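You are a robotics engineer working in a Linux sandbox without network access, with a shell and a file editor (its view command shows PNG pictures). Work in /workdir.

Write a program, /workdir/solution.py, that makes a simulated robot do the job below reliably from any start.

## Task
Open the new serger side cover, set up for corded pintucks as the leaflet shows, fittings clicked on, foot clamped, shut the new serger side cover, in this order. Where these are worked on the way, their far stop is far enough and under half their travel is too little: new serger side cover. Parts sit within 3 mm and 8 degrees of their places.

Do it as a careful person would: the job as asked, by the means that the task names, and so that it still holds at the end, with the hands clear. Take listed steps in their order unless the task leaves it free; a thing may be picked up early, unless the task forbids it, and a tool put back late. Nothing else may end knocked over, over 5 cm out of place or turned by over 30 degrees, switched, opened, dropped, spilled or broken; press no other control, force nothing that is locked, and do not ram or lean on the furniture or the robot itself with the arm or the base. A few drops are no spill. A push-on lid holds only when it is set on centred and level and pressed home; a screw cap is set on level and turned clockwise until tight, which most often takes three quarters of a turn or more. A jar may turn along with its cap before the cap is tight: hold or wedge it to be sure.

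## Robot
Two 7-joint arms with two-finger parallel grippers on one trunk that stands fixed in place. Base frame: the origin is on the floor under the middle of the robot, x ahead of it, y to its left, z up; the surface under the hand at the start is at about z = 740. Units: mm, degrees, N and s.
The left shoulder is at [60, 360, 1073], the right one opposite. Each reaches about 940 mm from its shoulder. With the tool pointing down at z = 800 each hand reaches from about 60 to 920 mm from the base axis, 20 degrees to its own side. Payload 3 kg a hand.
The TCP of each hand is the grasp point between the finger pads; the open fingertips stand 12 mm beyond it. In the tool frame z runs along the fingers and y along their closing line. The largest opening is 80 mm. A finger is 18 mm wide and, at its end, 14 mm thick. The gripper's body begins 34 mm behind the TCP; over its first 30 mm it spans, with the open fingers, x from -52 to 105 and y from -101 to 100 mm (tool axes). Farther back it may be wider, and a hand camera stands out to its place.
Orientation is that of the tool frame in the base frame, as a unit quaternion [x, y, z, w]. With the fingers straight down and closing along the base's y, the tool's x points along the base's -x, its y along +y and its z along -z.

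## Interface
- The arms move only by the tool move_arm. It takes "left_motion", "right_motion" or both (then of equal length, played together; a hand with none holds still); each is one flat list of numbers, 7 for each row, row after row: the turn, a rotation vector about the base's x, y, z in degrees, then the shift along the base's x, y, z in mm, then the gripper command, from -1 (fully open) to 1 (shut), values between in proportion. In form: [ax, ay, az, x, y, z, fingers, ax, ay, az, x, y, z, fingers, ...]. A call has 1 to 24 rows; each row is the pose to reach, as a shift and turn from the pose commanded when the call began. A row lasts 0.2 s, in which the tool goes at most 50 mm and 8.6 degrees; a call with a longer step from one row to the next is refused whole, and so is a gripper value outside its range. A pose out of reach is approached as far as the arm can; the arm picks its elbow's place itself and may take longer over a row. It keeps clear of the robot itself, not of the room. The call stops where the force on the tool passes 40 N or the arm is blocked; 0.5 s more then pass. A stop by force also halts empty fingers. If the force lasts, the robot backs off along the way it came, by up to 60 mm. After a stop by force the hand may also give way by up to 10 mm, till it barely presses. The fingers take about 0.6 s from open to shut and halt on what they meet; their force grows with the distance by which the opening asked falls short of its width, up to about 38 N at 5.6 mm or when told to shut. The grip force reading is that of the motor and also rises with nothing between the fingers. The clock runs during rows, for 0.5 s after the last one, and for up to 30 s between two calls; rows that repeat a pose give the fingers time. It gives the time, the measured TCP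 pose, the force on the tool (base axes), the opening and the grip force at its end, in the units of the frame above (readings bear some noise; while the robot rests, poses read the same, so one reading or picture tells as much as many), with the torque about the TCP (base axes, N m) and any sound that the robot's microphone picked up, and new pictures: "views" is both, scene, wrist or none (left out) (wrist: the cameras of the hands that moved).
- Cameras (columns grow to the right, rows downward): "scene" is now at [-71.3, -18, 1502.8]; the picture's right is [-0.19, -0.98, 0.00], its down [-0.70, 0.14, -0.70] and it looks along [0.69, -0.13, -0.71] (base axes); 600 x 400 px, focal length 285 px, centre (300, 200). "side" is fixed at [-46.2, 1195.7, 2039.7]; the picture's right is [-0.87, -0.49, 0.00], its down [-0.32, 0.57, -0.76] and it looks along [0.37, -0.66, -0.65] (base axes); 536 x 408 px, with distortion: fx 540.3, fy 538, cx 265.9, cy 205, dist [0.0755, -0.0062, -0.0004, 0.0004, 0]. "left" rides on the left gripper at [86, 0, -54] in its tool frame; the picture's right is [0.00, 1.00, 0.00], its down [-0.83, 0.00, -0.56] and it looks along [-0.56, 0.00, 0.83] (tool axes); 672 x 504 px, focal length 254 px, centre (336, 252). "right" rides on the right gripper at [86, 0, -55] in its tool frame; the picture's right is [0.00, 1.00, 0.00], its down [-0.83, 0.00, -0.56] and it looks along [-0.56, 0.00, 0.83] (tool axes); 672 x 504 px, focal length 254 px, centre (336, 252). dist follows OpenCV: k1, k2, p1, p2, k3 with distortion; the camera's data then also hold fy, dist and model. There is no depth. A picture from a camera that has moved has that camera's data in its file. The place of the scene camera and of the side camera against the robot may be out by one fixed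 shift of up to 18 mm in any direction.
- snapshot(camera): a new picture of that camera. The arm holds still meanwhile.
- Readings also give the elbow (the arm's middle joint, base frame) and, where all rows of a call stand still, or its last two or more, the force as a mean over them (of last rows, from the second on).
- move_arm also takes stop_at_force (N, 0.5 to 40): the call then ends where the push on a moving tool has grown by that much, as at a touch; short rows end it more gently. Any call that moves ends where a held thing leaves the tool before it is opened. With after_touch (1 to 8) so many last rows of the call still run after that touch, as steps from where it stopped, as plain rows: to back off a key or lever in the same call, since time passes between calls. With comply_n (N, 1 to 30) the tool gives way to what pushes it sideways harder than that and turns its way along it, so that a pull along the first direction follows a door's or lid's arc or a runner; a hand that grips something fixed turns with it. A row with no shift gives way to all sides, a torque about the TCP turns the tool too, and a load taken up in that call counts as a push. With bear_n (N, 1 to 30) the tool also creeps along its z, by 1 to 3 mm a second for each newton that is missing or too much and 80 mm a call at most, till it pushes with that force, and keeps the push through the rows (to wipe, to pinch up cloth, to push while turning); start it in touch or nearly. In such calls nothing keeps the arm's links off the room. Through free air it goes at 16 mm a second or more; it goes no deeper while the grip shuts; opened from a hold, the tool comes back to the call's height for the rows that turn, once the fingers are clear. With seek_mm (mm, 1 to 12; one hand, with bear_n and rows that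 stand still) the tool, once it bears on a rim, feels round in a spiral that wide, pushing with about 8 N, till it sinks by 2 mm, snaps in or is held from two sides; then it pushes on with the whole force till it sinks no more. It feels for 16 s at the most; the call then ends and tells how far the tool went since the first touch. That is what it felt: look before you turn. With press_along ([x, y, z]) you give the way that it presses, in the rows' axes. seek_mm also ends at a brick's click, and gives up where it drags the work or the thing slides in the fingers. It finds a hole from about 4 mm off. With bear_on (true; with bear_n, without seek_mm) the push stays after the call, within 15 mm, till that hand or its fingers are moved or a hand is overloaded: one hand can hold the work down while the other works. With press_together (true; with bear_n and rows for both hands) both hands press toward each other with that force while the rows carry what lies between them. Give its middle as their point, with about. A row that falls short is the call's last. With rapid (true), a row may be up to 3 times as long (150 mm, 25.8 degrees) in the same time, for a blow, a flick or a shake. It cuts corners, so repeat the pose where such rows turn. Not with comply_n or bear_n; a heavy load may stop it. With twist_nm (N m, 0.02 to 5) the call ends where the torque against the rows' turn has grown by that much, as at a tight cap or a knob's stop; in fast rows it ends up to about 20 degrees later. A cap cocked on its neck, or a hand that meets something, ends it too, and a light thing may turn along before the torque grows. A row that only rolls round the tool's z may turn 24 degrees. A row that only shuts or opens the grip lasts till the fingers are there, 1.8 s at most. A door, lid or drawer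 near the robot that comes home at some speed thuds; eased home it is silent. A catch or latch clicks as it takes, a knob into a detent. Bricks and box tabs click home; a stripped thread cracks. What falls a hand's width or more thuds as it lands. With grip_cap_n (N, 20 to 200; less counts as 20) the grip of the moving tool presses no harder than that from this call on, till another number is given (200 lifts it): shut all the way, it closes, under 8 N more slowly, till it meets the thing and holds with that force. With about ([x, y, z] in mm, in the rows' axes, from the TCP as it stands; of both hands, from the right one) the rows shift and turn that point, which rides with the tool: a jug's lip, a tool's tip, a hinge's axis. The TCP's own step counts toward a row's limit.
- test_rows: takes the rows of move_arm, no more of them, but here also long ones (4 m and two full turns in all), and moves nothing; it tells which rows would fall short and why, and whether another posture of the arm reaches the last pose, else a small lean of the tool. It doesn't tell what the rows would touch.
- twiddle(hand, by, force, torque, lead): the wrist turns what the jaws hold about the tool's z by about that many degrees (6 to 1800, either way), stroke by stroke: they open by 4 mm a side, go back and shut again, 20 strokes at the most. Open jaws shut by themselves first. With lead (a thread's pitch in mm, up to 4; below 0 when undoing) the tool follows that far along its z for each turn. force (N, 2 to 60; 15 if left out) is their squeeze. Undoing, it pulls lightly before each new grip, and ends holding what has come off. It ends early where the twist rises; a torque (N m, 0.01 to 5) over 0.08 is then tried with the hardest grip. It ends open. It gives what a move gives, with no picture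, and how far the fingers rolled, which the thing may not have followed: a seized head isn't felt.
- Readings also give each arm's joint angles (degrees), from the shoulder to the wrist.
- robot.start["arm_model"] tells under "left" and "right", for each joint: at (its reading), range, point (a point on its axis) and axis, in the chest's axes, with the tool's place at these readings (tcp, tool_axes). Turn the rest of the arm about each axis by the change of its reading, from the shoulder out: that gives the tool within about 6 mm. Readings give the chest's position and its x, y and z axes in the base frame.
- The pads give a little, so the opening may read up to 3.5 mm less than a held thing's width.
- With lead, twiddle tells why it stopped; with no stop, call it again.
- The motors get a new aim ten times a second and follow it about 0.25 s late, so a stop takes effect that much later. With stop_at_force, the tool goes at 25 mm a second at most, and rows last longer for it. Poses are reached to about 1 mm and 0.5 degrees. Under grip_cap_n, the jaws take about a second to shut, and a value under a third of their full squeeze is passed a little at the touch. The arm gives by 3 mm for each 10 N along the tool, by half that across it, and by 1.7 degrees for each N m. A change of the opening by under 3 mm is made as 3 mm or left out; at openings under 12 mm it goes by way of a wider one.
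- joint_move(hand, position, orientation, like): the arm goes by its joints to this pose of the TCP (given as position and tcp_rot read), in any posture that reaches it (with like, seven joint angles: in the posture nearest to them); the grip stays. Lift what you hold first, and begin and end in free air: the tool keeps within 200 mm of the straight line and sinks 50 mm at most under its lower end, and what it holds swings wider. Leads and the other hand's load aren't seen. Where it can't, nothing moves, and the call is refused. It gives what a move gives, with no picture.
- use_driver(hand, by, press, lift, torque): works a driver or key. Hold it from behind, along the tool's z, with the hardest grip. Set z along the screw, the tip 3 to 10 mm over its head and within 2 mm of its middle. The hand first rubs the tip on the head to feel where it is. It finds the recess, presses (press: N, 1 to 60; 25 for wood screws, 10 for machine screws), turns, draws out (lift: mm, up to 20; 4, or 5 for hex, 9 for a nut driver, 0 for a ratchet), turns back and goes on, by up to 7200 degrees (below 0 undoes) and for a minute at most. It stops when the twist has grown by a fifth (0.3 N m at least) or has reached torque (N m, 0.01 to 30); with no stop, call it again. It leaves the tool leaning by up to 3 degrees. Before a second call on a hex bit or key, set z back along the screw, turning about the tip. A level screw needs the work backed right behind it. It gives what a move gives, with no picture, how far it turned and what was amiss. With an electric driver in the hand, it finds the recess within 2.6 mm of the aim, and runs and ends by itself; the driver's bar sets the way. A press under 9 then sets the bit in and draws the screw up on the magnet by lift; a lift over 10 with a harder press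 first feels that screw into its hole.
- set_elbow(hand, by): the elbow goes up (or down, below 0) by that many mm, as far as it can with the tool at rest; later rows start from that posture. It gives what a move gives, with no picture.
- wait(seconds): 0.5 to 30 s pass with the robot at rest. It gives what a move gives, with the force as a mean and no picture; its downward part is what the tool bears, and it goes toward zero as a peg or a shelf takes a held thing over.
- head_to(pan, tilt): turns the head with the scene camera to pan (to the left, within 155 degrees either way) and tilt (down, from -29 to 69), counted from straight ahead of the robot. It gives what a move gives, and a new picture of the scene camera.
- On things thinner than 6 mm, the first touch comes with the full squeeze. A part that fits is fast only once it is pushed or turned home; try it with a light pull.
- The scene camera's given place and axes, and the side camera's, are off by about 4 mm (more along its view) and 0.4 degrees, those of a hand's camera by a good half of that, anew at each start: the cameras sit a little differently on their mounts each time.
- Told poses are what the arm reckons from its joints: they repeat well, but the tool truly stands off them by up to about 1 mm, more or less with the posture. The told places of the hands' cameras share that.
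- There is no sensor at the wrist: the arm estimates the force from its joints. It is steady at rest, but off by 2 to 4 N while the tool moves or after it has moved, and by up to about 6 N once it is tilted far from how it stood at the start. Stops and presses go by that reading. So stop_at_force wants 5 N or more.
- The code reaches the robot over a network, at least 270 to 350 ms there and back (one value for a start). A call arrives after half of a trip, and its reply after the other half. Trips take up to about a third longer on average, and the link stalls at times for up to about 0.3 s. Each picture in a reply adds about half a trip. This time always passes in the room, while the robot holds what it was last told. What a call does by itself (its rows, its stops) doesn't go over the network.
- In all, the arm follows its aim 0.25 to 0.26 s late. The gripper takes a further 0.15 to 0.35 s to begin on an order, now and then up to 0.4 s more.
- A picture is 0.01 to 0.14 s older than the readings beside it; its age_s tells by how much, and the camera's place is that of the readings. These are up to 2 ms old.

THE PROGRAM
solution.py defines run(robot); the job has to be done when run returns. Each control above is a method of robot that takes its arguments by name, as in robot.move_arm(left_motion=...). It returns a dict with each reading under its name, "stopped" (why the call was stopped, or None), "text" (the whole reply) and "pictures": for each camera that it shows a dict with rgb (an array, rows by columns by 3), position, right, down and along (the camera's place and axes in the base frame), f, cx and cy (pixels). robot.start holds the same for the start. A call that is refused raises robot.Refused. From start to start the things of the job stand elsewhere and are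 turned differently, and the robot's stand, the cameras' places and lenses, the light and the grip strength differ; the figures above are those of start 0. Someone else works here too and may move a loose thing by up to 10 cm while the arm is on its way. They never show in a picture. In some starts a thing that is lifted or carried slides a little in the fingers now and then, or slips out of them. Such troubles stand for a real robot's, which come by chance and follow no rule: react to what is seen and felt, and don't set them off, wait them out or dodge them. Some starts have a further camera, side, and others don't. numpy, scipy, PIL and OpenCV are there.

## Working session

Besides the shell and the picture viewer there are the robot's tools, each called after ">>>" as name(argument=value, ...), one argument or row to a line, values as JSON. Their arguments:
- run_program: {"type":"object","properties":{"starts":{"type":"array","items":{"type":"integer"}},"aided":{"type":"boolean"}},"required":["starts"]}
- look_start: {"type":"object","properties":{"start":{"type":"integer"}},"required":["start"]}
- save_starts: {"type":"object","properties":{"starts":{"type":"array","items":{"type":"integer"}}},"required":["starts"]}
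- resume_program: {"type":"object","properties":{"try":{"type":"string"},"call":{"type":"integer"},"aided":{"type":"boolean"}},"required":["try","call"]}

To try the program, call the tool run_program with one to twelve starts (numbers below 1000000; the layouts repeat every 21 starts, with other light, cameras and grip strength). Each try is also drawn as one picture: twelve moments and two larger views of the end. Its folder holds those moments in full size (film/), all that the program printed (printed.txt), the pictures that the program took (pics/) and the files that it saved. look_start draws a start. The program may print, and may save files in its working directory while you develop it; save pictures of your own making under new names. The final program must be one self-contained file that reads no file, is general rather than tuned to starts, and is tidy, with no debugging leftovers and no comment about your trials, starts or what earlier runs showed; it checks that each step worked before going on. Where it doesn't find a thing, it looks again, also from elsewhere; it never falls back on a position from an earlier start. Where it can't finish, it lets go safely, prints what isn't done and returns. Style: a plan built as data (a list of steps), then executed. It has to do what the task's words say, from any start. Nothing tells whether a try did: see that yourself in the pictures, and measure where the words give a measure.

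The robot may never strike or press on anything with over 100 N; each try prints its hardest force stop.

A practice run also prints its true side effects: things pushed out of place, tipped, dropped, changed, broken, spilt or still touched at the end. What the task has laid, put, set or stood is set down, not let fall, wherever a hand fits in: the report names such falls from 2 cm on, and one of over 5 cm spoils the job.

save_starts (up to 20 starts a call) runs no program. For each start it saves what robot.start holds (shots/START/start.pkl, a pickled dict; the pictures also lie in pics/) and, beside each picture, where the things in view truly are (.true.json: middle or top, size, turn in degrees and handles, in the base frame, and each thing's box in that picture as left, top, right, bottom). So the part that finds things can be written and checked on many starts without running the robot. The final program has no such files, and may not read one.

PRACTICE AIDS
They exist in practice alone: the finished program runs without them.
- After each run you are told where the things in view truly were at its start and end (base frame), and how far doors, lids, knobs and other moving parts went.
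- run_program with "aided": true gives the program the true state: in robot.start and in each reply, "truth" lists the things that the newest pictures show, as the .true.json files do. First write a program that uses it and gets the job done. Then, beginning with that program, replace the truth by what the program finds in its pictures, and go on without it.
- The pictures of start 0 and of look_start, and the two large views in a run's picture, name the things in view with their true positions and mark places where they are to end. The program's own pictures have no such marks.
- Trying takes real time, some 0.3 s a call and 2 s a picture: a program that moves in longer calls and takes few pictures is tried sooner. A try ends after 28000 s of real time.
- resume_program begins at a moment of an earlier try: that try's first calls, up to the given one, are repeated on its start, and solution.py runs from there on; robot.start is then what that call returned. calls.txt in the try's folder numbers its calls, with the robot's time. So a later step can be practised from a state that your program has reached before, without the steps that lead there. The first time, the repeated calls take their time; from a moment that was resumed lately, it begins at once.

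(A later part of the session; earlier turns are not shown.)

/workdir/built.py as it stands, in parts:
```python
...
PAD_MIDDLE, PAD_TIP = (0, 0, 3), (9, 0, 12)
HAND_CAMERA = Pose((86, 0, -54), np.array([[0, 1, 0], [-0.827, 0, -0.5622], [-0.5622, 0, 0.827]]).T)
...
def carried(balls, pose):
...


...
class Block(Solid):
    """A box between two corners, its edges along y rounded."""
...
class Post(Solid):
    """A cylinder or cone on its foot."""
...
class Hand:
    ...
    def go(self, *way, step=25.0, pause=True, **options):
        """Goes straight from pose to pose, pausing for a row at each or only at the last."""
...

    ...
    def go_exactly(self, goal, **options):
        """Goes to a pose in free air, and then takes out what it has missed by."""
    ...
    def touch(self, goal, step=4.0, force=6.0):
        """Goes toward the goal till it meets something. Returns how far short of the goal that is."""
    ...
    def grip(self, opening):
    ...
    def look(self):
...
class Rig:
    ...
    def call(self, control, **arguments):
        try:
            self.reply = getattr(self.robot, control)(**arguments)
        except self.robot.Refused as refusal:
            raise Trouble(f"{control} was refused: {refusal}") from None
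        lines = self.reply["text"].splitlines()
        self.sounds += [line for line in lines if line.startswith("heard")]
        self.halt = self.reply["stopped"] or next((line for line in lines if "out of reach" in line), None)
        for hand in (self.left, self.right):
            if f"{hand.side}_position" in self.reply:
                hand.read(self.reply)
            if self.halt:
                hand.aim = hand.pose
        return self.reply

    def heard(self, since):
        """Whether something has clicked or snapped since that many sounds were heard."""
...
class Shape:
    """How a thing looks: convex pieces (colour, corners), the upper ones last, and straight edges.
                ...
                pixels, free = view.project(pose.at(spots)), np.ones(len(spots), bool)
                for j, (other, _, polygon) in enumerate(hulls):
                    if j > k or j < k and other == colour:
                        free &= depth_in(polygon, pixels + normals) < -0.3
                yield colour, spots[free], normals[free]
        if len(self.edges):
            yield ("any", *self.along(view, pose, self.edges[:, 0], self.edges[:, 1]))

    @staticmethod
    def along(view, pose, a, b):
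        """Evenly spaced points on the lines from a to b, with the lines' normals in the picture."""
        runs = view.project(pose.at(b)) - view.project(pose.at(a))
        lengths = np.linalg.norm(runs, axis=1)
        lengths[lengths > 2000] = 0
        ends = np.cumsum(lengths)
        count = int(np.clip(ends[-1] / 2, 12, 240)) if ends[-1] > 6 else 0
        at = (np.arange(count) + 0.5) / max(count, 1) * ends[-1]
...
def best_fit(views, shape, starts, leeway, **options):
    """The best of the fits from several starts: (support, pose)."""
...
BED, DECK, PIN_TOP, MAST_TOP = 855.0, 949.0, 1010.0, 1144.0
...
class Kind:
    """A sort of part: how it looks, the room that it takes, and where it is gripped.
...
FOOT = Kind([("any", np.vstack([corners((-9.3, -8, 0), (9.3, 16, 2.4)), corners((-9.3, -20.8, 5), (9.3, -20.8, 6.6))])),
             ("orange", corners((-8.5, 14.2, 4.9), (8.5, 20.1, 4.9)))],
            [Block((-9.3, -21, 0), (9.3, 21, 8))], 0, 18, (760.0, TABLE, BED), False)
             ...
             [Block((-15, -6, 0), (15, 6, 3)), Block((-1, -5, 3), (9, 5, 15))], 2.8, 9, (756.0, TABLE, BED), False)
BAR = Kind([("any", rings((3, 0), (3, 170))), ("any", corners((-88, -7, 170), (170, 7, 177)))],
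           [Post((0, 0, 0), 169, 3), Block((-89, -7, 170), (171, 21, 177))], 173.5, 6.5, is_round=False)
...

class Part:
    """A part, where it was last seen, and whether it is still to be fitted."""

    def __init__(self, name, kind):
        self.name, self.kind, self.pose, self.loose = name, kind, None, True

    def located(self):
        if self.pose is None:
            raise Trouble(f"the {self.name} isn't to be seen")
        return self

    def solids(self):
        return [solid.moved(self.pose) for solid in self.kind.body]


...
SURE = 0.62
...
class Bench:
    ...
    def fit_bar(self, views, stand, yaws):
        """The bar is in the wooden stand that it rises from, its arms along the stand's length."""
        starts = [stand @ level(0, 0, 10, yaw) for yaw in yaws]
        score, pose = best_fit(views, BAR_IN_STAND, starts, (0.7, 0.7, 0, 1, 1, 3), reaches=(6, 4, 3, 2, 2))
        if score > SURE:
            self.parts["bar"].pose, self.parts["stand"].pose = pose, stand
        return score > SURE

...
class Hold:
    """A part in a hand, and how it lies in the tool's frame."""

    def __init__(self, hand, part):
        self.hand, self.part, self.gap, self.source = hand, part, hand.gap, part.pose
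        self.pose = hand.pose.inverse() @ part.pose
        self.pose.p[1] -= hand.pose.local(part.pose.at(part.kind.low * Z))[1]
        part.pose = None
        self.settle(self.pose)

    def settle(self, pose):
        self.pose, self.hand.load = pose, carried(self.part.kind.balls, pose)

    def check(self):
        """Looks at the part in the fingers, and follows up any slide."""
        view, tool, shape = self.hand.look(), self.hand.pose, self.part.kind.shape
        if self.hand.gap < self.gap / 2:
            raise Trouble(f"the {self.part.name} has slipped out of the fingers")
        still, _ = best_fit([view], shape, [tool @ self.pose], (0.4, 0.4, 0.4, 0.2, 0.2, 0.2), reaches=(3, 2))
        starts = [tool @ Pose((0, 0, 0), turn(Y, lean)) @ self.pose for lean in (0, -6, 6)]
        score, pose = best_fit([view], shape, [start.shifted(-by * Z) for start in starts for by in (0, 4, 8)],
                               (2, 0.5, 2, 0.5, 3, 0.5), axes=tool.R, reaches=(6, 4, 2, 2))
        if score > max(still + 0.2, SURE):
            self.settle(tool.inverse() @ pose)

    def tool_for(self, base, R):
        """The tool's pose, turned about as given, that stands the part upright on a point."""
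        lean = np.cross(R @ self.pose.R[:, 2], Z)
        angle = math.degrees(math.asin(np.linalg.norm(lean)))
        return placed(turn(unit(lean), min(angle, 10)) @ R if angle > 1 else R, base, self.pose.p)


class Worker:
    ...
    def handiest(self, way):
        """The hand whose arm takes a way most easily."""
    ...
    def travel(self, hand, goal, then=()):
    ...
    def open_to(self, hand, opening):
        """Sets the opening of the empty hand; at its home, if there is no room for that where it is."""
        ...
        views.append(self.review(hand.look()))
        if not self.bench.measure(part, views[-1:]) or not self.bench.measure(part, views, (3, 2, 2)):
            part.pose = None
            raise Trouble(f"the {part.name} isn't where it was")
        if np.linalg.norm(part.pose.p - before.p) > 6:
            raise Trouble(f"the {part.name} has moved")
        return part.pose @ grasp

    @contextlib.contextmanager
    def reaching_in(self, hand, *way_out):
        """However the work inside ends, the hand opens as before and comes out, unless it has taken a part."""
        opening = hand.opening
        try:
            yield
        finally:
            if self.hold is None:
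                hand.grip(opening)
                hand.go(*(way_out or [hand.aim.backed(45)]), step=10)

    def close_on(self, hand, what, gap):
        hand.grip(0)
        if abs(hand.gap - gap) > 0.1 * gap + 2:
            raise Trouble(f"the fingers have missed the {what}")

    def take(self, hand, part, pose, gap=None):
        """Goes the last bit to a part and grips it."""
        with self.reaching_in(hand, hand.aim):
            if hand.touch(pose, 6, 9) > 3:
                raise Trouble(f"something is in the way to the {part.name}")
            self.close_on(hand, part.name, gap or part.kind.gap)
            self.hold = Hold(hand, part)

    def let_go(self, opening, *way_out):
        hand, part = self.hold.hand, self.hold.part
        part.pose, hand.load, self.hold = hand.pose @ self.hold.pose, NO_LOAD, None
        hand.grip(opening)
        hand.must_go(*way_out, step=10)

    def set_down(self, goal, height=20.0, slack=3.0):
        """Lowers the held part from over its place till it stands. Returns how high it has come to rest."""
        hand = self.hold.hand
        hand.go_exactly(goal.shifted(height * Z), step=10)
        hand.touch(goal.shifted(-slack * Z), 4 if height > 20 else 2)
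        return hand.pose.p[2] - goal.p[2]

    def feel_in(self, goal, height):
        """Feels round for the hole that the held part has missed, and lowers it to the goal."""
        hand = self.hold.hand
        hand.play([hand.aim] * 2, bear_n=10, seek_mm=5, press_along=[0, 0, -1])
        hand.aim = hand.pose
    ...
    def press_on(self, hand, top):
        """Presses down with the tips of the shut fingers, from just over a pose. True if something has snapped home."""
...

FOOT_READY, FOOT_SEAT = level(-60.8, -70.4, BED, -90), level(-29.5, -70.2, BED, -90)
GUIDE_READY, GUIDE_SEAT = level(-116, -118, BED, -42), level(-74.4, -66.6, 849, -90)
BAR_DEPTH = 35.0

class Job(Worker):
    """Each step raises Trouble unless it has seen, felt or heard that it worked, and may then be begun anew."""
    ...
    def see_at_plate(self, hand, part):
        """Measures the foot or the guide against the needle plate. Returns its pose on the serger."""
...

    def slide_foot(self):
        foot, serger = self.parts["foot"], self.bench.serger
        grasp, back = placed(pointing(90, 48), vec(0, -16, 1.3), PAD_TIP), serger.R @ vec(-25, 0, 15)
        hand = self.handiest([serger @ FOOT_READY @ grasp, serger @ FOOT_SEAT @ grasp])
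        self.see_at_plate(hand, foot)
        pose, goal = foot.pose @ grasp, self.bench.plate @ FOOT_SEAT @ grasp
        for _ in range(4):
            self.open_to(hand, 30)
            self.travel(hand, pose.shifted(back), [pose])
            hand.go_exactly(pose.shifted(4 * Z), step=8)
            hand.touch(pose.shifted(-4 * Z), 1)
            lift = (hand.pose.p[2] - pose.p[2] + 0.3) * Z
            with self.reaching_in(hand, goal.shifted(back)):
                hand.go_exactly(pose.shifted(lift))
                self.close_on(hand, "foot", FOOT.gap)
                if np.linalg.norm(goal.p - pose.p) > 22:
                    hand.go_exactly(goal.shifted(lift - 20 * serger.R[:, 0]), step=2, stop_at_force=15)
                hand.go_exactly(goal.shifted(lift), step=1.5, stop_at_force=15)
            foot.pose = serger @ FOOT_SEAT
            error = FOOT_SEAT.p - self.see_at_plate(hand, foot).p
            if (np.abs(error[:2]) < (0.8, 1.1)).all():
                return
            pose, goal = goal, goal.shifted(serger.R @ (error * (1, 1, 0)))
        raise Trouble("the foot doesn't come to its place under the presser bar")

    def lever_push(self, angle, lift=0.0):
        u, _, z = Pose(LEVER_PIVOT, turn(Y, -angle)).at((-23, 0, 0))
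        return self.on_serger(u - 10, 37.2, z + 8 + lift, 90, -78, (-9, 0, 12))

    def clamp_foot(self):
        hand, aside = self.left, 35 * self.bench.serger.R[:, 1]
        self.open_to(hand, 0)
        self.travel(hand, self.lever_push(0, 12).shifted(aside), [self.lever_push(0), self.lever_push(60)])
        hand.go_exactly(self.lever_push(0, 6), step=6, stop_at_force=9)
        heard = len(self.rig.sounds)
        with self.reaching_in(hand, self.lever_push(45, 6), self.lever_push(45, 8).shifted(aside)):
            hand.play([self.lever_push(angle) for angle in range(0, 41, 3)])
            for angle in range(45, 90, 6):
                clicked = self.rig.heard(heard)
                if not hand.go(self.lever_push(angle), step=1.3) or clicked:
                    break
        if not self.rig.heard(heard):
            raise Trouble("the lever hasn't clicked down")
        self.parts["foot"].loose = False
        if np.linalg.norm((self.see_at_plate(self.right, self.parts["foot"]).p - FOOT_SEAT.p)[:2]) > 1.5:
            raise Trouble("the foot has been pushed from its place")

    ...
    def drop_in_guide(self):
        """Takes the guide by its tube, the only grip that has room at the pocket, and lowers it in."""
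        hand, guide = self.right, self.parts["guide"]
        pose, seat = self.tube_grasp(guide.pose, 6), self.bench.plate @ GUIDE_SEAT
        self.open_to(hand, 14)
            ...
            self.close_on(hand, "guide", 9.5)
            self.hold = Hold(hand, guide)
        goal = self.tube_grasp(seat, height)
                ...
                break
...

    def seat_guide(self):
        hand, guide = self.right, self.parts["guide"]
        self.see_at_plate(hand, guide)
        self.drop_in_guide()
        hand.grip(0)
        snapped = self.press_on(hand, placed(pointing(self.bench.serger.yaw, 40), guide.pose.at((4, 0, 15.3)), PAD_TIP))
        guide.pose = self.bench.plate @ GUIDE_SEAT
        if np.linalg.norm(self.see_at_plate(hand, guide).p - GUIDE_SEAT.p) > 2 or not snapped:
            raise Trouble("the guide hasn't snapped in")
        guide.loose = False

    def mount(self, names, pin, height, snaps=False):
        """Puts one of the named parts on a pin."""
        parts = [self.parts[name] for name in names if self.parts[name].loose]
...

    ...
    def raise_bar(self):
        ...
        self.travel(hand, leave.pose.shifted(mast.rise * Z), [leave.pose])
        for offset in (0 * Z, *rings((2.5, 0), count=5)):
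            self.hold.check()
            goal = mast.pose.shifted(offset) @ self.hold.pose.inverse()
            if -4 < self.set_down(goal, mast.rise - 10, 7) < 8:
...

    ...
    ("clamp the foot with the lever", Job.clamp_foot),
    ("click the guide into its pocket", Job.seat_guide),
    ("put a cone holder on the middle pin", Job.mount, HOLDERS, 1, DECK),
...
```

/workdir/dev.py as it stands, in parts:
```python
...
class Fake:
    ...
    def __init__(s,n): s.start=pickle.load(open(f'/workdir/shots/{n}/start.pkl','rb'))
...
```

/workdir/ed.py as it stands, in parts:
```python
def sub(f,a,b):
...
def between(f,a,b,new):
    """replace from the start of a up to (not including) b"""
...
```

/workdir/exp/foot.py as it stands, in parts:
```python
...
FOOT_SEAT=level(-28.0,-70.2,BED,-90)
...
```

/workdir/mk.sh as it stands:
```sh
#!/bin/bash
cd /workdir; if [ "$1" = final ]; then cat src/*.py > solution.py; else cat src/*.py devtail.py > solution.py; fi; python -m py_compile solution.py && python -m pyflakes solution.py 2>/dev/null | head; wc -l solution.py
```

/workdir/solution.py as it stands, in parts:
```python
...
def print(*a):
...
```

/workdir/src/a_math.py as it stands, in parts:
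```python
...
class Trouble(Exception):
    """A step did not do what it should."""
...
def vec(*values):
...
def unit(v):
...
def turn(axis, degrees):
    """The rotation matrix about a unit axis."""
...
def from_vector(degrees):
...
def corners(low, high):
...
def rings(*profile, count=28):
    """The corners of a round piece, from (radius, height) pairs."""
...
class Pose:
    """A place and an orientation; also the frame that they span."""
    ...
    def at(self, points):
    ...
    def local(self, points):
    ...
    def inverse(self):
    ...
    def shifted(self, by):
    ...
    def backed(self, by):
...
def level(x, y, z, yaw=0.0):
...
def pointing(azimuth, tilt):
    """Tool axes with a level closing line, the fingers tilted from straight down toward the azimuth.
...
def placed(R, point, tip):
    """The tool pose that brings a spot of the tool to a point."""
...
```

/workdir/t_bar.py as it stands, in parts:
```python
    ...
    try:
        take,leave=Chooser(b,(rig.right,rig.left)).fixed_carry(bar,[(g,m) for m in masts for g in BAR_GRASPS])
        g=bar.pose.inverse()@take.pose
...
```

```bash
cd /workdir && export OMP_NUM_THREADS=1; cat ed.py; cat > e_tmp.py <<'E'
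from ed import *
# --- bar and stand
between('g_parts','BAR = Kind(','class Part:','''BAR = Kind([("any", rings((3, 0), (3, 170.5))), ("any", corners((-88, -7, 170.5), (170, 7, 178)))],
           [Post((0, 0, 0), 169, 3), Block((-89, -7, 170), (171, 21, 178))], 174.3, 8, is_round=False)
BAR_IN_STAND = Shape([*BAR.shape.pieces, (None, rings((12, -10), (12, 55)))])
BAR_GRASPS = [grasp for x in (-62, 62, 115) for angle in sorted(range(-165, 181, 15), key=abs) for roll in (90, -90)
              for grasp in [placed(turn(Z, angle) @ turn(Y, 90) @ turn(Z, roll), vec(x, 0, BAR.low), PAD_MIDDLE)]
              if (grasp @ HAND_CAMERA).local(BAR.low * Z)[2] > 110]
STAND = Kind([("wood", corners((-50, -40, 10), (50, 40, 10))), ("any", rings((12, 10), (12, 65)))],
             [Block((-50, -40, 0), (50, 40, 10)), Post((0, 0, 10), 55, 12)], is_round=False)


''')
sub('h_bench','''        """The bar is in the wooden stand that it rises from, its arms along the stand's length."""
        starts = [stand @ level(0, 0, 10, yaw) for yaw in yaws]
        score, pose = best_fit(views, BAR_IN_STAND, starts, (0.7, 0.7, 0, 1, 1, 3), reaches=(6, 4, 3, 2, 2))''','''        """The bar leans toward its long arm in the wooden stand, its arms along the stand's length."""
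        starts = [stand @ level(0, 0, 10, yaw) @ Pose((0, 0, 0), turn(Y, 0.5)) for yaw in yaws]
        score, pose = best_fit(views, BAR_IN_STAND, starts, (0.1, 0.1, 0.1, 0.1, 0.1, 3), reaches=(6, 4, 3, 2, 2))''')
# --- hold
between('j_work','    def __init__(self, hand, part):','    def tool_for(','''    def __init__(self, hand, part):
        self.hand, self.part, self.gap, self.source = hand, part, hand.gap, part.pose
        pose = hand.pose.inverse() @ part.pose
        if part.kind.is_round:
            pose.p[1] -= pose.at(part.kind.low * Z)[1]
        else:
            across = max((*pose.R.T, *-pose.R.T), key=lambda axis: axis[1])
            pose = placed(from_vector(np.degrees(np.cross(across, Y))), vec(*PAD_MIDDLE), PAD_MIDDLE) @ pose
            pose.p[1] -= pose.at(part.kind.low * Z)[1]
        part.pose = None
        self.settle(pose)

    def settle(self, pose):
        self.pose, self.hand.load = pose, carried(self.part.kind.balls, pose)

    def check(self):
        """Looks at the part in the fingers, and follows up any slide."""
        view, tool, shape = self.hand.look(), self.hand.pose, self.part.kind.shape
        if self.hand.gap < self.gap / 2:
            raise Trouble(f"the {self.part.name} has slipped out of the fingers")
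        still, _ = best_fit([view], shape, [tool @ self.pose], (0.4, 0.4, 0.4, 0.2, 0.2, 0.2), reaches=(3, 2))
        starts = [tool @ Pose((0, 0, 0), turn(Y, lean)) @ self.pose for lean in (0, -6, 6)]
        slides = [0 * Z, -4 * Z, -8 * Z, *np.outer((4, 8, 13, 19), tool.R[:, 2])]
        score, pose = best_fit([view], shape, [start.shifted(by) for start in starts for by in slides],
                               (2, 0.5, 2, 0.5, 3, 0.5), axes=tool.R, reaches=(6, 4, 2, 2))
        if score > max(still + 0.2, SURE):
            self.settle(tool.inverse() @ pose)

''')
sub('d_hand','''            if self.halt:
                hand.aim = hand.pose
        return self.reply''','''            if self.halt:
                hand.aim = hand.pose
        if self.halt and "left the tool" in self.halt:
            raise Trouble("what was gripped has slipped out of the fingers")
        return self.reply''')
sub('k_job','level(-29.5, -70.2, BED, -90)','level(-30.1, -70.2, BED, -90)')
between('k_job','    def slide_foot(self):','    def lever_push(','''    @contextlib.contextmanager
    def by_the_toe(self, hand, pose):
        """Grips the foot's toe just over the plate, from the tool's pose for that. Gives how much higher it grips."""
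        back = self.bench.serger.R @ vec(-25, 0, 15)
        self.open_to(hand, 30)
        self.travel(hand, pose.shifted(back), [pose])
        hand.go_exactly(pose.shifted(4 * Z), step=8)
        hand.touch(pose.shifted(-4 * Z), 1)
        lift = (hand.pose.p[2] - pose.p[2] + 0.3) * Z
        with self.reaching_in(hand, back):
            hand.go_exactly(pose.shifted(lift))
            self.close_on(hand, "foot", FOOT.gap)
            yield lift

    def toe_hand(self):
        return self.handiest([self.bench.serger @ place @ TOE_GRASP for place in (FOOT_READY, FOOT_SEAT)])

    def slide_foot(self):
        hand, foot, serger = self.toe_hand(), self.parts["foot"], self.bench.serger
        self.see_at_plate(hand, foot)
        pose, goal = foot.pose @ TOE_GRASP, self.bench.plate @ FOOT_SEAT @ TOE_GRASP
        for _ in range(4):
            with self.by_the_toe(hand, pose) as lift:
                if np.linalg.norm(goal.p - pose.p) > 22:
                    hand.go_exactly(goal.shifted(lift - 20 * serger.R[:, 0]), step=2, stop_at_force=15)
                hand.go_exactly(goal.shifted(lift), step=1.5, stop_at_force=15)
            foot.pose = serger @ FOOT_SEAT
            error = FOOT_SEAT.p - self.see_at_plate(hand, foot).p
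            if (np.abs(error[:2]) < (1.0, 1.1)).all():
                return
            pose, goal = goal, goal.shifted(serger.R @ (error * (1, 1, 0)))
        raise Trouble("the foot doesn't come to its place under the presser bar")

''')
between('k_job','''        self.parts["foot"].loose = False
        if np.linalg.norm((self.see''','    @staticmethod','''
    def try_foot(self):
        """Tries the foot with a light pull and push, which also draws its pin into the notch if it is just beside it."""
        hand, foot = self.toe_hand(), self.parts["foot"]
        error = FOOT_SEAT.p[0] - self.see_at_plate(hand, foot).p[0]
        onward = math.copysign(1, error) * self.bench.serger.R[:, 0]
        with self.by_the_toe(hand, foot.pose @ TOE_GRASP):
            start, reached = hand.aim, []
            for by in (3, -2, 3):
                hand.go(start.shifted((abs(error) + by) * onward), step=1)
                reached.append(hand.pose.p @ onward)
            hand.go(start.shifted(abs(error) * onward), step=1)
        if np.ptp(reached) > 2.2 or np.linalg.norm((self.see_at_plate(hand, foot).p - FOOT_SEAT.p)[:2]) > 1.8:
            raise Trouble("the foot isn't held")
        foot.loose = False

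''')
sub('k_job','BAR_DEPTH = 35.0','TOE_GRASP = placed(pointing(90, 48), vec(0, -16, 1.3), PAD_TIP)\nBAR_DEPTH = 35.0')
sub('k_job','''    ("click the guide into''','''    ("try the foot with a light pull", Job.try_foot),
    ("click the guide into''')
sub('j_work','''    def reaching_in(self, hand, *way_out):
        """However the work inside ends, the hand opens as before and comes out, unless it has taken a part."""''','''    def reaching_in(self, hand, *way_out):
        """However the work inside ends, the hand opens as before and comes out, unless it has taken a part.

        The way out is made of poses, or of shifts from where the hand then is.
        """''')
sub('j_work','''                hand.go(*(way_out or [hand.aim.backed(45)]), step=10)''','''                hand.go(*(leg if isinstance(leg, Pose) else hand.aim.shifted(leg)
                          for leg in way_out or [hand.aim.backed(45)]), step=10)''')
between('k_job','    def seat_guide(self):','    def mount(','''    def seat_guide(self):
        hand, guide = self.right, self.parts["guide"]
        if np.linalg.norm(self.see_at_plate(hand, guide).p - GUIDE_SEAT.p) > 4:
            self.drop_in_guide()
        hand.grip(0)
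        tube = guide.pose.at((4, 0, 15.3))
        top = placed(pointing(self.bench.serger.yaw, 40), tube, PAD_TIP)
        self.travel(hand, top.shifted(12 * Z), [top])
        if not self.press_on(hand, top):
            raise Trouble("the guide hasn't snapped in")
        guide.pose, guide.loose = self.bench.plate @ GUIDE_SEAT, False

''')
between('k_job','        for offset in (0 * Z, *rings((2.5, 0), count=5)):','            goal = mast.pose.shifted(offset)','''        sight = unit((mast.pose.p - hand.pose.at(HAND_CAMERA.p)) * (1, 1, 0))
        for offset in (*np.outer((0, 3.5, -3.5, 7, -7), sight), *np.outer((3.5, -3.5), np.cross(sight, Z))):
            self.hold.check()
''')
E
python e_tmp.py && python - <<'E'
import sys;sys.path.insert(0,'/workdir')
from dev import *
print(len(BAR_GRASPS))
E
sed -i 's/for g in BAR_GRASPS/for g in BAR_GRASPS/' t_bar.py; time python t_bar.py $(seq 0 20)
```

```text
def sub(f,a,b):
    f='/workdir/'+(f if f.endswith('.py') else [x for x in __import__('glob').glob('/workdir/src/'+f+'*')][0][9:])
    s=open(f).read();assert s.count(a)==1,(f,s.count(a),a);open(f,'w').write(s.replace(a,b))
def between(f,a,b,new):
    """replace from the start of a up to (not including) b"""
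    f='/workdir/'+(f if f.endswith('.py') else [x for x in __import__('glob').glob('/workdir/src/'+f+'*')][0][9:])
    s=open(f).read();assert s.count(a)==1,(f,s.count(a),a);i=s.index(a);j=s.index(b,i+1) if b else len(s);open(f,'w').write(s[:i]+new+s[j:])
62
0 right x -65 angle 30 yup -1 az 33 100 yawerr -40 9 12 0s
1 right x -65 angle -15 yup 1 az 11 95 yawerr 0 12 12 0s
2 right x -65 angle -15 yup 1 az 11 95 yawerr 0 12 12 0s
3 right x -65 angle 0 yup 1 az 32 110 yawerr 0 12 12 0s
4 right x -65 angle 15 yup -1 az 20 105 yawerr -20 12 12 0s
5 right x -65 angle 0 yup -1 az -29 110 yawerr 0 12 12 0s
6 right x -65 angle 15 yup -1 az 0 105 yawerr -20 12 12 0s
7 right x -64 angle 60 yup 1 az 56 110 yawerr -60 12 12 0s
8 right x -65 angle 0 yup 1 az 26 110 yawerr 0 12 12 0s
9 right x -65 angle 15 yup -1 az 24 105 yawerr -20 12 12 0s
10 right x -64 angle 60 yup 1 az 34 110 yawerr -60 12 12 1s
11 right x -65 angle 15 yup -1 az 15 105 yawerr -20 12 12 0s
12 right x -65 angle 0 yup -1 az 21 110 yawerr 0 12 12 0s
13 right x -65 angle -30 yup 1 az -9 80 yawerr 0 8 8 0s
14 right x -65 angle 15 yup -1 az 18 105 yawerr -20 12 12 0s
15 right x -62 angle 90 yup 1 az 60 120 yawerr -80 12 12 0s
16 right x -65 angle 0 yup 1 az 27 110 yawerr 0 10 12 0s
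17 right x -65 angle 15 yup -1 az 7 85 yawerr -40 12 12 0s
18 right x -65 angle 30 yup 1 az 30 100 yawerr -40 12 12 1s
19 right x -65 angle 0 yup -1 az 18 110 yawerr 0 12 12 0s
20 right x -65 angle 15 yup -1 az 13 105 yawerr -20 12 12 1s
real	0m7.195s
user	0m7.048s
sys	0m0.121s
```

```bash
cd /workdir && export OMP_NUM_THREADS=1; cat > e_tmp.py <<'E'
from ed import *
between('j_work','    def __init__(self, hand, part):','    def settle(','''    def __init__(self, hand, part, meant):
        """The pads have centred the part, even if the tool is not quite where it was meant to be."""
        self.hand, self.part, self.gap, self.source = hand, part, hand.gap, part.pose
        self.settle((hand.pose.inverse() @ part.pose).shifted(-hand.pose.local(meant.p)[1] * Y))
        part.pose = None

''')
sub('j_work','self.hold = Hold(hand, part)','self.hold = Hold(hand, part, pose)')
sub('k_job','self.hold = Hold(hand, guide)','self.hold = Hold(hand, guide, pose)')
between('k_job','    def seat_guide(self):','    def mount(','''    def seat_guide(self):
        hand, guide = self.right, self.parts["guide"]
        in_pocket = np.linalg.norm((self.see_at_plate(hand, guide).p - GUIDE_SEAT.p)[:2]) < 4
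        if not in_pocket:
            self.drop_in_guide()
        hand.grip(0)
        top = placed(pointing(self.bench.serger.yaw, 40), guide.pose.at((4, 0, 15.3)), PAD_TIP)
        if in_pocket:
            self.travel(hand, top.shifted(20 * Z), [top])
        if not self.press_on(hand, top):
            raise Trouble("the guide hasn't snapped in")
        guide.pose, guide.loose = self.bench.plate @ GUIDE_SEAT, False

''')
E
python e_tmp.py && ./mk.sh
```

```text
2144 solution.py
```

>>> run_program(
  starts=[4,5,6,7,8,9],
)

```text
start 4: the program ran to its end; ended at 998 s after 487 calls; force stops 0; side effects: none; picture: runs/040_start4/film.png
truly, at the start (base frame, mm): new serger side cover middle [429.0, -19.0, 809.0], turned to -0.0 degrees (shut 0.0, open 55.0); corded tuck foot middle [474.0, 287.0, 764.0], turned -111.0 degrees; cone holder middle [579.0, -306.0, 762.0], turned -68.0 degrees; serger cone middle [712.0, -397.0, 796.0], turned -72.0 degrees; cone holder middle [641.0, -494.0, 762.0], turned -71.0 degrees; serger cone middle [669.0, -582.0, 796.0], turned -117.0 degrees; cone holder middle [458.0, -605.0, 762.0], turned -65.0 degrees; serger cone middle [606.0, -391.0, 796.0], turned -86.0 degrees; cord reel middle [504.0, -295.0, 758.0], turned -66.0 degrees; pintuck guide middle [460.0, 238.0, 763.0], turned -111.0 degrees; reel cap middle [559.0, -494.0, 746.0], turned -76.0 degrees; thread bar middle [918.0, -308.0, 840.0], turned -175.0 degrees; new serger stitch length dial middle [572.0, -283.0, 962.0], turned to 90.0 degrees (shut 0.0, open 180.0); new serger hem selector middle [521.0, -232.0, 964.0], slid to -0.0 (shut 0.0, open 14.0); new serger speed slider middle [476.0, -100.0, 959.0], slid to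 0.0 (shut 0.0, open 20.0); new serger presser foot lever middle [441.0, 48.0, 912.0], turned to 0.0 degrees (shut 0.0, open 50.0)
truly, at the end (base frame, mm): new serger side cover middle [429.0, -19.0, 809.0], turned to 0.0 degrees (shut 0.0, open 55.0); corded tuck foot middle [464.0, -57.0, 859.0], turned -67.0 degrees; cone holder middle [721.0, -244.0, 971.0], turned -68.0 degrees; serger cone middle [676.0, -104.0, 1009.0], turned -72.0 degrees; cone holder middle [700.0, -171.0, 971.0], turned 33.0 degrees; serger cone middle [701.0, -172.0, 1009.0], turned -107.0 degrees; cone holder middle [675.0, -103.0, 971.0], turned -65.0 degrees; serger cone middle [720.0, -246.0, 1009.0], turned -110.0 degrees; cord reel middle [635.0, -281.0, 967.0], turned 19.0 degrees; pintuck guide middle [420.0, -68.0, 856.0], turned -70.0 degrees; reel cap middle [635.0, -280.0, 991.0], turned -47.0 degrees; thread bar middle [636.0, -172.0, 1198.0], turned -70.0 degrees; new serger stitch length dial middle [572.0, -283.0, 962.0], turned to 90.0 degrees (shut 0.0, open 180.0); new serger hem selector middle [521.0, -232.0, 964.0], slid to -0.0 (shut 0.0, open 14.0)
truly, parts that move: new serger side cover turns from 0 (shut) to 55 (open) degrees: -0 at the start, -0 to 55 on the way, 0 at the end; new serger stitch length dial turns from 0 (shut) to 180 (open) degrees: 90 at the start, 90 to 90 on the way, 90 at the end; new serger hem selector slides from 0 (shut) to 14 (open) mm: -0 at the start, -0 to -0 on the way, -0 at the end; new serger speed slider slides from 0 (shut) to 20 (open) mm: 0 at the start, 0 to 0 on the way, 0 at the end; new serger presser foot lever turns from 0 (shut) to 50 (open) degrees: 0 at the start, 0 to 50 on the way, 50 at the end; new serger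 threading door turns from 0 (shut) to 85 (open) degrees: -0 at the start, -0 to -0 on the way, -0 at the end; new serger presser bar slides from 0 (shut) to 7 (open) mm: 0 at the start, 0 to 6.6 on the way, 6.6 at the end; new serger needle bar slides from 0 (shut) to 14 (open) mm: -0 at the start, -0 to -0 on the way, -0 at the end
calls 487 cpu 66

start 5: the program ran to its end; ended at 947 s after 476 calls; force stops 0; side effects: tuck mast is still touched; picture: runs/040_start5/film.png
truly, at the start (base frame, mm): new serger side cover middle [429.0, 81.0, 809.0], turned to -0.0 degrees (shut 0.0, open 55.0); corded tuck foot middle [602.0, 377.0, 764.0], turned -55.0 degrees; cone holder middle [490.0, -259.0, 762.0], turned -75.0 degrees; serger cone middle [611.0, -374.0, 796.0], turned -92.0 degrees; cone holder middle [524.0, -376.0, 762.0], turned -92.0 degrees; serger cone middle [605.0, -491.0, 796.0], turned -94.0 degrees; cone holder middle [521.0, -478.0, 762.0], turned -120.0 degrees; serger cone middle [613.0, -271.0, 796.0], turned -67.0 degrees; cord reel middle [456.0, -187.0, 758.0], turned -77.0 degrees; pintuck guide middle [634.0, 337.0, 763.0], turned -55.0 degrees; reel cap middle [458.0, -394.0, 746.0], turned -96.0 degrees; thread bar middle [786.0, -402.0, 840.0], turned 151.0 degrees; new serger stitch length dial middle [572.0, -183.0, 962.0], turned to 90.0 degrees (shut 0.0, open 180.0); new serger hem selector middle [521.0, -132.0, 964.0], slid to -0.0 (shut 0.0, open 14.0); new serger speed slider middle [476.0, 0.0, 959.0], slid to 0.0 (shut 0.0, open 20.0); new serger threading door middle [524.0, -131.0, 850.0], turned to -0.0 degrees (shut 0.0, open 85.0)
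truly, at the end (base frame, mm): new serger side cover middle [411.0, 130.0, 806.0], turned to 55.0 degrees (shut 0.0, open 55.0); corded tuck foot middle [463.0, 44.0, 859.0], turned -69.0 degrees; cone holder middle [675.0, -3.0, 971.0], turned -75.0 degrees; serger cone middle [674.0, -3.0, 1009.0], turned -91.0 degrees; cone holder middle [721.0, -143.0, 971.0], turned -122.0 degrees; serger cone middle [700.0, -71.0, 1009.0], turned -79.0 degrees; cone holder middle [700.0, -70.0, 971.0], turned 0.0 degrees; serger cone middle [722.0, -144.0, 1009.0], turned -67.0 degrees; cord reel middle [635.0, -179.0, 967.0], turned -53.0 degrees; pintuck guide middle [420.0, 32.0, 856.0], turned -70.0 degrees; reel cap middle [636.0, -180.0, 991.0], turned -66.0 degrees; thread bar middle [407.0, -367.0, 1138.0], turned 9.0 degrees; new serger presser foot lever middle [446.0, 150.0, 900.0], turned to 50.0 degrees (shut 0.0, open 50.0); new serger stitch length dial middle [572.0, -183.0, 962.0], turned to 90.0 degrees (shut 0.0, open 180.0); new serger hem selector middle [521.0, -132.0, 964.0], slid to -0.0 (shut 0.0, open 14.0)
truly, parts that move: new serger side cover turns from 0 (shut) to 55 (open) degrees: -0 at the start, -0 to 55 on the way, 55 at the end; new serger stitch length dial turns from 0 (shut) to 180 (open) degrees: 90 at the start, 90 to 90 on the way, 90 at the end; new serger hem selector slides from 0 (shut) to 14 (open) mm: -0 at the start, -0 to -0 on the way, -0 at the end; new serger speed slider slides from 0 (shut) to 20 (open) mm: 0 at the start, 0 to 0 on the way, 0 at the end; new serger threading door turns from 0 (shut) to 85 (open) degrees: -0 at the start, -0 to -0 on the way, -0 at the end; new serger presser foot lever turns from 0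 (shut) to 50 (open) degrees: 0 at the start, 0 to 50 on the way, 50 at the end; new serger presser bar slides from 0 (shut) to 7 (open) mm: 0 at the start, 0 to 6.6 on the way, 6.6 at the end; new serger needle bar slides from 0 (shut) to 14 (open) mm: -0 at the start, -0 to -0 on the way, -0 at the end
[187] trouble: click the guide into its pocket: the guide isn't where it was put
[473] trouble: stand the thread bar in the mast: the thread bar doesn't go into the mast
[473] trouble: stand the thread bar in the mast: the bar isn't to be seen
[473] trouble: stand the thread bar in the mast: the bar isn't to be seen
[473] trouble: stand the thread bar in the mast: the bar isn't to be seen
[473] trouble: stand the thread bar in the mast: the bar isn't to be seen
[476] not done: stand the thread bar in the mast; turn the bar's long arm to the left; click the bar home; shut the side cover; take the hands clear
calls 476 cpu 59

start 6: the program ran to its end; ended at 952 s after 469 calls; force stops 0; side effects: none; picture: runs/040_start6/film.png
truly, at the start (base frame, mm): new serger side cover middle [479.0, -69.0, 809.0], turned to -0.0 degrees (shut 0.0, open 55.0); corded tuck foot middle [497.0, 116.0, 764.0], turned -94.0 degrees; cone holder middle [528.0, -418.0, 762.0], turned -112.0 degrees; serger cone middle [670.0, -542.0, 796.0], turned -94.0 degrees; cone holder middle [589.0, -511.0, 762.0], turned -108.0 degrees; serger cone middle [795.0, -598.0, 796.0], turned -97.0 degrees; cone holder middle [594.0, -627.0, 762.0], turned -73.0 degrees; serger cone middle [693.0, -384.0, 796.0], turned -57.0 degrees; cord reel middle [530.0, -295.0, 758.0], turned -109.0 degrees; pintuck guide middle [497.0, 65.0, 763.0], turned -94.0 degrees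; reel cap middle [610.0, -435.0, 746.0], turned -91.0 degrees; thread bar middle [850.0, -486.0, 840.0], turned 165.0 degrees; new serger hem selector middle [571.0, -282.0, 964.0], slid to -0.0 (shut 0.0, open 14.0); new serger stitch length dial middle [622.0, -333.0, 962.0], turned to 90.0 degrees (shut 0.0, open 180.0); new serger presser foot lever middle [491.0, -2.0, 912.0], turned to 0.0 degrees (shut 0.0, open 50.0); new serger speed slider middle [526.0, -150.0, 959.0], slid to 0.0 (shut 0.0, open 20.0)
truly, at the end (base frame, mm): new serger side cover middle [479.0, -69.0, 809.0], turned to 0.0 degrees (shut 0.0, open 55.0); corded tuck foot middle [513.0, -106.0, 859.0], turned -69.0 degrees; cone holder middle [772.0, -294.0, 971.0], turned -42.0 degrees; serger cone middle [724.0, -154.0, 1009.0], turned -94.0 degrees; cone holder middle [725.0, -153.0, 971.0], turned -83.0 degrees; serger cone middle [749.0, -221.0, 1009.0], turned -87.0 degrees; cone holder middle [751.0, -220.0, 971.0], turned 32.0 degrees; serger cone middle [770.0, -294.0, 1009.0], turned -43.0 degrees; cord reel middle [685.0, -329.0, 967.0], turned -44.0 degrees; pintuck guide middle [470.0, -118.0, 856.0], turned -70.0 degrees; reel cap middle [686.0, -330.0, 991.0], turned -61.0 degrees; thread bar middle [687.0, -222.0, 1198.0], turned -70.0 degrees; new serger hem selector middle [571.0, -282.0, 964.0], slid to -0.0 (shut 0.0, open 14.0); new serger stitch length dial middle [622.0, -333.0, 962.0], turned to 90.0 degrees (shut 0.0, open 180.0); new serger speed slider middle [526.0, -150.0, 959.0], slid to 0.0 (shut 0.0, open 20.0)
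truly, parts that move: new serger side cover turns from 0 (shut) to 55 (open) degrees: -0 at the start, -0 to 55 on the way, 0 at the end; new serger hem selector slides from 0 (shut) to 14 (open) mm: -0 at the start, -0 to -0 on the way, -0 at the end; new serger stitch length dial turns from 0 (shut) to 180 (open) degrees: 90 at the start, 90 to 90 on the way, 90 at the end; new serger presser foot lever turns from 0 (shut) to 50 (open) degrees: 0 at the start, 0 to 50 on the way, 50 at the end; new serger speed slider slides from 0 (shut) to 20 (open) mm: 0 at the start, 0 to 0 on the way, 0 at the end; new serger threading door turns from 0 (shut) to 85 (open) degrees: -0 at the start, -0 to -0 on the way, -0 at the end; new serger needle bar slides from 0 (shut) to 14 (open) mm: -0 at the start, -0 to -0 on the way, -0 at the end; new serger presser bar slides from 0 (shut) to 7 (open) mm: 0 at the start, 0 to 6.6 on the way, 6.6 at the end
[228] trouble: put a cone holder on the middle pin: no longer in its place: reel
[350] trouble: put the cord reel on the front pin: no longer in its place: reel
calls 469 cpu 62

start 7: the program ran to its end; ended at 940 s after 459 calls; force stops 0; side effects: none; picture: runs/040_start7/film.png
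truly, at the start (base frame, mm): new serger side cover middle [479.0, 31.0, 809.0], turned to -0.0 degrees (shut 0.0, open 55.0); corded tuck foot middle [566.0, 386.0, 764.0], turned -89.0 degrees; cone holder middle [676.0, -360.0, 762.0], turned -59.0 degrees; serger cone middle [790.0, -412.0, 796.0], turned -62.0 degrees; cone holder middle [591.0, -374.0, 762.0], turned -62.0 degrees; serger cone middle [670.0, -514.0, 796.0], turned -119.0 degrees; cone holder middle [582.0, -512.0, 762.0], turned -110.0 degrees; serger cone middle [563.0, -252.0, 796.0], turned -120.0 degrees; cord reel middle [482.0, -341.0, 758.0], turned -79.0 degrees; pintuck guide middle [571.0, 335.0, 763.0], turned -89.0 degrees; reel cap middle [401.0, -334.0, 746.0], turned -79.0 degrees; thread bar middle [854.0, -284.0, 840.0], turned 176.0 degrees; new serger stitch length dial middle [622.0, -233.0, 962.0], turned to 90.0 degrees (shut 0.0, open 180.0); new serger hem selector middle [571.0, -182.0, 964.0], slid to -0.0 (shut 0.0, open 14.0); new serger speed slider middle [526.0, -50.0, 959.0], slid to 0.0 (shut 0.0, open 20.0); new serger presser foot lever middle [491.0, 98.0, 912.0], turned to 0.0 degrees (shut 0.0, open 50.0)
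truly, at the end (base frame, mm): new serger side cover middle [479.0, 31.0, 809.0], turned to 0.0 degrees (shut 0.0, open 55.0); corded tuck foot middle [514.0, -7.0, 859.0], turned -70.0 degrees; cone holder middle [725.0, -53.0, 971.0], turned -49.0 degrees; serger cone middle [726.0, -54.0, 1009.0], turned -62.0 degrees; cone holder middle [771.0, -194.0, 971.0], turned -92.0 degrees; serger cone middle [750.0, -121.0, 1009.0], turned -104.0 degrees; cone holder middle [750.0, -121.0, 971.0], turned 110.0 degrees; serger cone middle [771.0, -194.0, 1009.0], turned -105.0 degrees; cord reel middle [686.0, -230.0, 967.0], turned 96.0 degrees; pintuck guide middle [470.0, -18.0, 856.0], turned -70.0 degrees; reel cap middle [685.0, -230.0, 991.0], turned -49.0 degrees; thread bar middle [686.0, -123.0, 1198.0], turned -69.0 degrees; new serger stitch length dial middle [622.0, -233.0, 962.0], turned to 90.0 degrees (shut 0.0, open 180.0); new serger hem selector middle [571.0, -182.0, 964.0], slid to -0.0 (shut 0.0, open 14.0)
truly, parts that move: new serger side cover turns from 0 (shut) to 55 (open) degrees: -0 at the start, -0 to 55 on the way, 0 at the end; new serger stitch length dial turns from 0 (shut) to 180 (open) degrees: 90 at the start, 90 to 90 on the way, 90 at the end; new serger hem selector slides from 0 (shut) to 14 (open) mm: -0 at the start, -0 to -0 on the way, -0 at the end; new serger speed slider slides from 0 (shut) to 20 (open) mm: 0 at the start, 0 to 0 on the way, 0 at the end; new serger presser foot lever turns from 0 (shut) to 50 (open) degrees: 0 at the start, 0 to 50 on the way, 50 at the end; new serger threading door turns from 0 (shut) to 85 (open) degrees: -0 at the start, -0 to -0 on the way, -0 at the end; new serger needle bar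 slides from 0 (shut) to 14 (open) mm: -0 at the start, -0 to -0 on the way, -0 at the end; new serger presser bar slides from 0 (shut) to 7 (open) mm: 0 at the start, 0 to 6.6 on the way, 6.5 at the end
calls 459 cpu 48

start 8: the program ran to its end; ended at 907 s after 457 calls; force stops 0; side effects: none; picture: runs/040_start8/film.png
truly, at the start (base frame, mm): new serger side cover middle [429.0, 81.0, 809.0], turned to -0.0 degrees (shut 0.0, open 55.0); corded tuck foot middle [547.0, 354.0, 764.0], turned -54.0 degrees; cone holder middle [483.0, -253.0, 762.0], turned -81.0 degrees; serger cone middle [715.0, -273.0, 796.0], turned -107.0 degrees; cone holder middle [582.0, -369.0, 762.0], turned -78.0 degrees; serger cone middle [683.0, -437.0, 796.0], turned -125.0 degrees; cone holder middle [574.0, -490.0, 762.0], turned -100.0 degrees; serger cone middle [618.0, -278.0, 796.0], turned -65.0 degrees; cord reel middle [483.0, -172.0, 758.0], turned -74.0 degrees; pintuck guide middle [580.0, 315.0, 763.0], turned -54.0 degrees; reel cap middle [340.0, -354.0, 746.0], turned -93.0 degrees; thread bar middle [934.0, -252.0, 840.0], turned -154.0 degrees; new serger presser foot lever middle [441.0, 148.0, 912.0], turned to 0.0 degrees (shut 0.0, open 50.0); new serger speed slider middle [476.0, 0.0, 959.0], slid to 0.0 (shut 0.0, open 20.0); new serger hem selector middle [521.0, -132.0, 964.0], slid to -0.0 (shut 0.0, open 14.0); new serger stitch length dial middle [572.0, -183.0, 962.0], turned to 90.0 degrees (shut 0.0, open 180.0)
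truly, at the end (base frame, mm): new serger side cover middle [429.0, 81.0, 809.0], turned to 0.0 degrees (shut 0.0, open 55.0); corded tuck foot middle [463.0, 44.0, 859.0], turned -69.0 degrees; cone holder middle [721.0, -144.0, 971.0], turned -109.0 degrees; serger cone middle [675.0, -5.0, 1009.0], turned -152.0 degrees; cone holder middle [675.0, -3.0, 971.0], turned -82.0 degrees; serger cone middle [700.0, -73.0, 1009.0], turned -110.0 degrees; cone holder middle [699.0, -71.0, 971.0], turned 5.0 degrees; serger cone middle [721.0, -146.0, 1009.0], turned -95.0 degrees; cord reel middle [635.0, -181.0, 967.0], turned -3.0 degrees; pintuck guide middle [420.0, 32.0, 856.0], turned -69.0 degrees; reel cap middle [635.0, -180.0, 991.0], turned -52.0 degrees; thread bar middle [637.0, -72.0, 1198.0], turned -71.0 degrees; new serger presser foot lever middle [446.0, 150.0, 900.0], turned to 50.0 degrees (shut 0.0, open 50.0); new serger stitch length dial middle [572.0, -183.0, 962.0], turned to 90.0 degrees (shut 0.0, open 180.0); new serger hem selector middle [521.0, -132.0, 964.0], slid to -0.0 (shut 0.0, open 14.0)
truly, parts that move: new serger side cover turns from 0 (shut) to 55 (open) degrees: -0 at the start, -0 to 55 on the way, 0 at the end; new serger presser foot lever turns from 0 (shut) to 50 (open) degrees: 0 at the start, 0 to 50 on the way, 50 at the end; new serger speed slider slides from 0 (shut) to 20 (open) mm: 0 at the start, 0 to 0 on the way, 0 at the end; new serger hem selector slides from 0 (shut) to 14 (open) mm: -0 at the start, -0 to -0 on the way, -0 at the end; new serger stitch length dial turns from 0 (shut) to 180 (open) degrees: 90 at the start, 90 to 90 on the way, 90 at the end; new serger needle bar slides from 0 (shut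) to 14 (open) mm: -0 at the start, -0 to -0 on the way, -0 at the end; new serger threading door turns from 0 (shut) to 85 (open) degrees: -0 at the start, -0 to -0 on the way, -0 at the end; new serger looper cover turns from 0 (shut) to 80 (open) degrees: 0 at the start, 0 to 0 on the way, 0 at the end
[249] trouble: put a cone holder on the left pin: no longer in its place: holder 2
calls 457 cpu 45

start 9: the program ran to its end; ended at 962 s after 477 calls; force stops 0; side effects: none; picture: runs/040_start9/film.png
truly, at the start (base frame, mm): new serger side cover middle [479.0, 131.0, 809.0], turned to -0.0 degrees (shut 0.0, open 55.0); corded tuck foot middle [604.0, 420.0, 764.0], turned -90.0 degrees; cone holder middle [612.0, -165.0, 762.0], turned -122.0 degrees; serger cone middle [773.0, -326.0, 796.0], turned -70.0 degrees; cone holder middle [575.0, -318.0, 762.0], turned -74.0 degrees; serger cone middle [661.0, -354.0, 796.0], turned -104.0 degrees; cone holder middle [542.0, -441.0, 762.0], turned -68.0 degrees; serger cone middle [713.0, -221.0, 796.0], turned -65.0 degrees; cord reel middle [514.0, -173.0, 758.0], turned -119.0 degrees; pintuck guide middle [609.0, 369.0, 763.0], turned -90.0 degrees; reel cap middle [515.0, -240.0, 746.0], turned -102.0 degrees; thread bar middle [902.0, -187.0, 840.0], turned -171.0 degrees; new serger presser foot lever middle [491.0, 198.0, 912.0], turned to 0.0 degrees (shut 0.0, open 50.0); new serger speed slider middle [526.0, 50.0, 959.0], slid to 0.0 (shut 0.0, open 20.0); new serger presser bar middle [550.0, 107.0, 898.0], slid to 0.0 (shut 0.0, open 7.0); new serger stitch length dial middle [622.0, -133.0, 962.0], turned to 90.0 degrees (shut 0.0, open 180.0)
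truly, at the end (base frame, mm): new serger side cover middle [479.0, 131.0, 809.0], turned to 0.0 degrees (shut 0.0, open 55.0); corded tuck foot middle [513.0, 94.0, 859.0], turned -69.0 degrees; cone holder middle [771.0, -94.0, 971.0], turned -72.0 degrees; serger cone middle [725.0, 47.0, 1009.0], turned -70.0 degrees; cone holder middle [750.0, -20.0, 971.0], turned -104.0 degrees; serger cone middle [750.0, -20.0, 1009.0], turned 145.0 degrees; cone holder middle [725.0, 47.0, 971.0], turned -153.0 degrees; serger cone middle [770.0, -94.0, 1009.0], turned -40.0 degrees; cord reel middle [685.0, -130.0, 967.0], turned 2.0 degrees; pintuck guide middle [470.0, 82.0, 856.0], turned -69.0 degrees; reel cap middle [686.0, -130.0, 991.0], turned -72.0 degrees; thread bar middle [686.0, -22.0, 1198.0], turned -70.0 degrees; new serger presser foot lever middle [496.0, 200.0, 900.0], turned to 50.0 degrees (shut 0.0, open 50.0)
truly, parts that move: new serger side cover turns from 0 (shut) to 55 (open) degrees: -0 at the start, -0 to 55 on the way, 0 at the end; new serger presser foot lever turns from 0 (shut) to 50 (open) degrees: 0 at the start, 0 to 50 on the way, 50 at the end; new serger speed slider slides from 0 (shut) to 20 (open) mm: 0 at the start, 0 to 0 on the way, 0 at the end; new serger presser bar slides from 0 (shut) to 7 (open) mm: 0 at the start, 0 to 6.6 on the way, 6.5 at the end; new serger stitch length dial turns from 0 (shut) to 180 (open) degrees: 90 at the start, 90 to 90 on the way, 90 at the end; new serger hem selector slides from 0 (shut) to 14 (open) mm: -0 at the start, -0 to -0 on the way, -0 at the end; new serger needle bar slides from 0 (shut) to 14 (open) mm: -0 at the start, -0 to -0 on the way, -0 at the end; new serger looper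 cover turns from 0 (shut) to 80 (open) degrees: 0 at the start, 0 to 0 on the way, 0 at the end
calls 477 cpu 60
```

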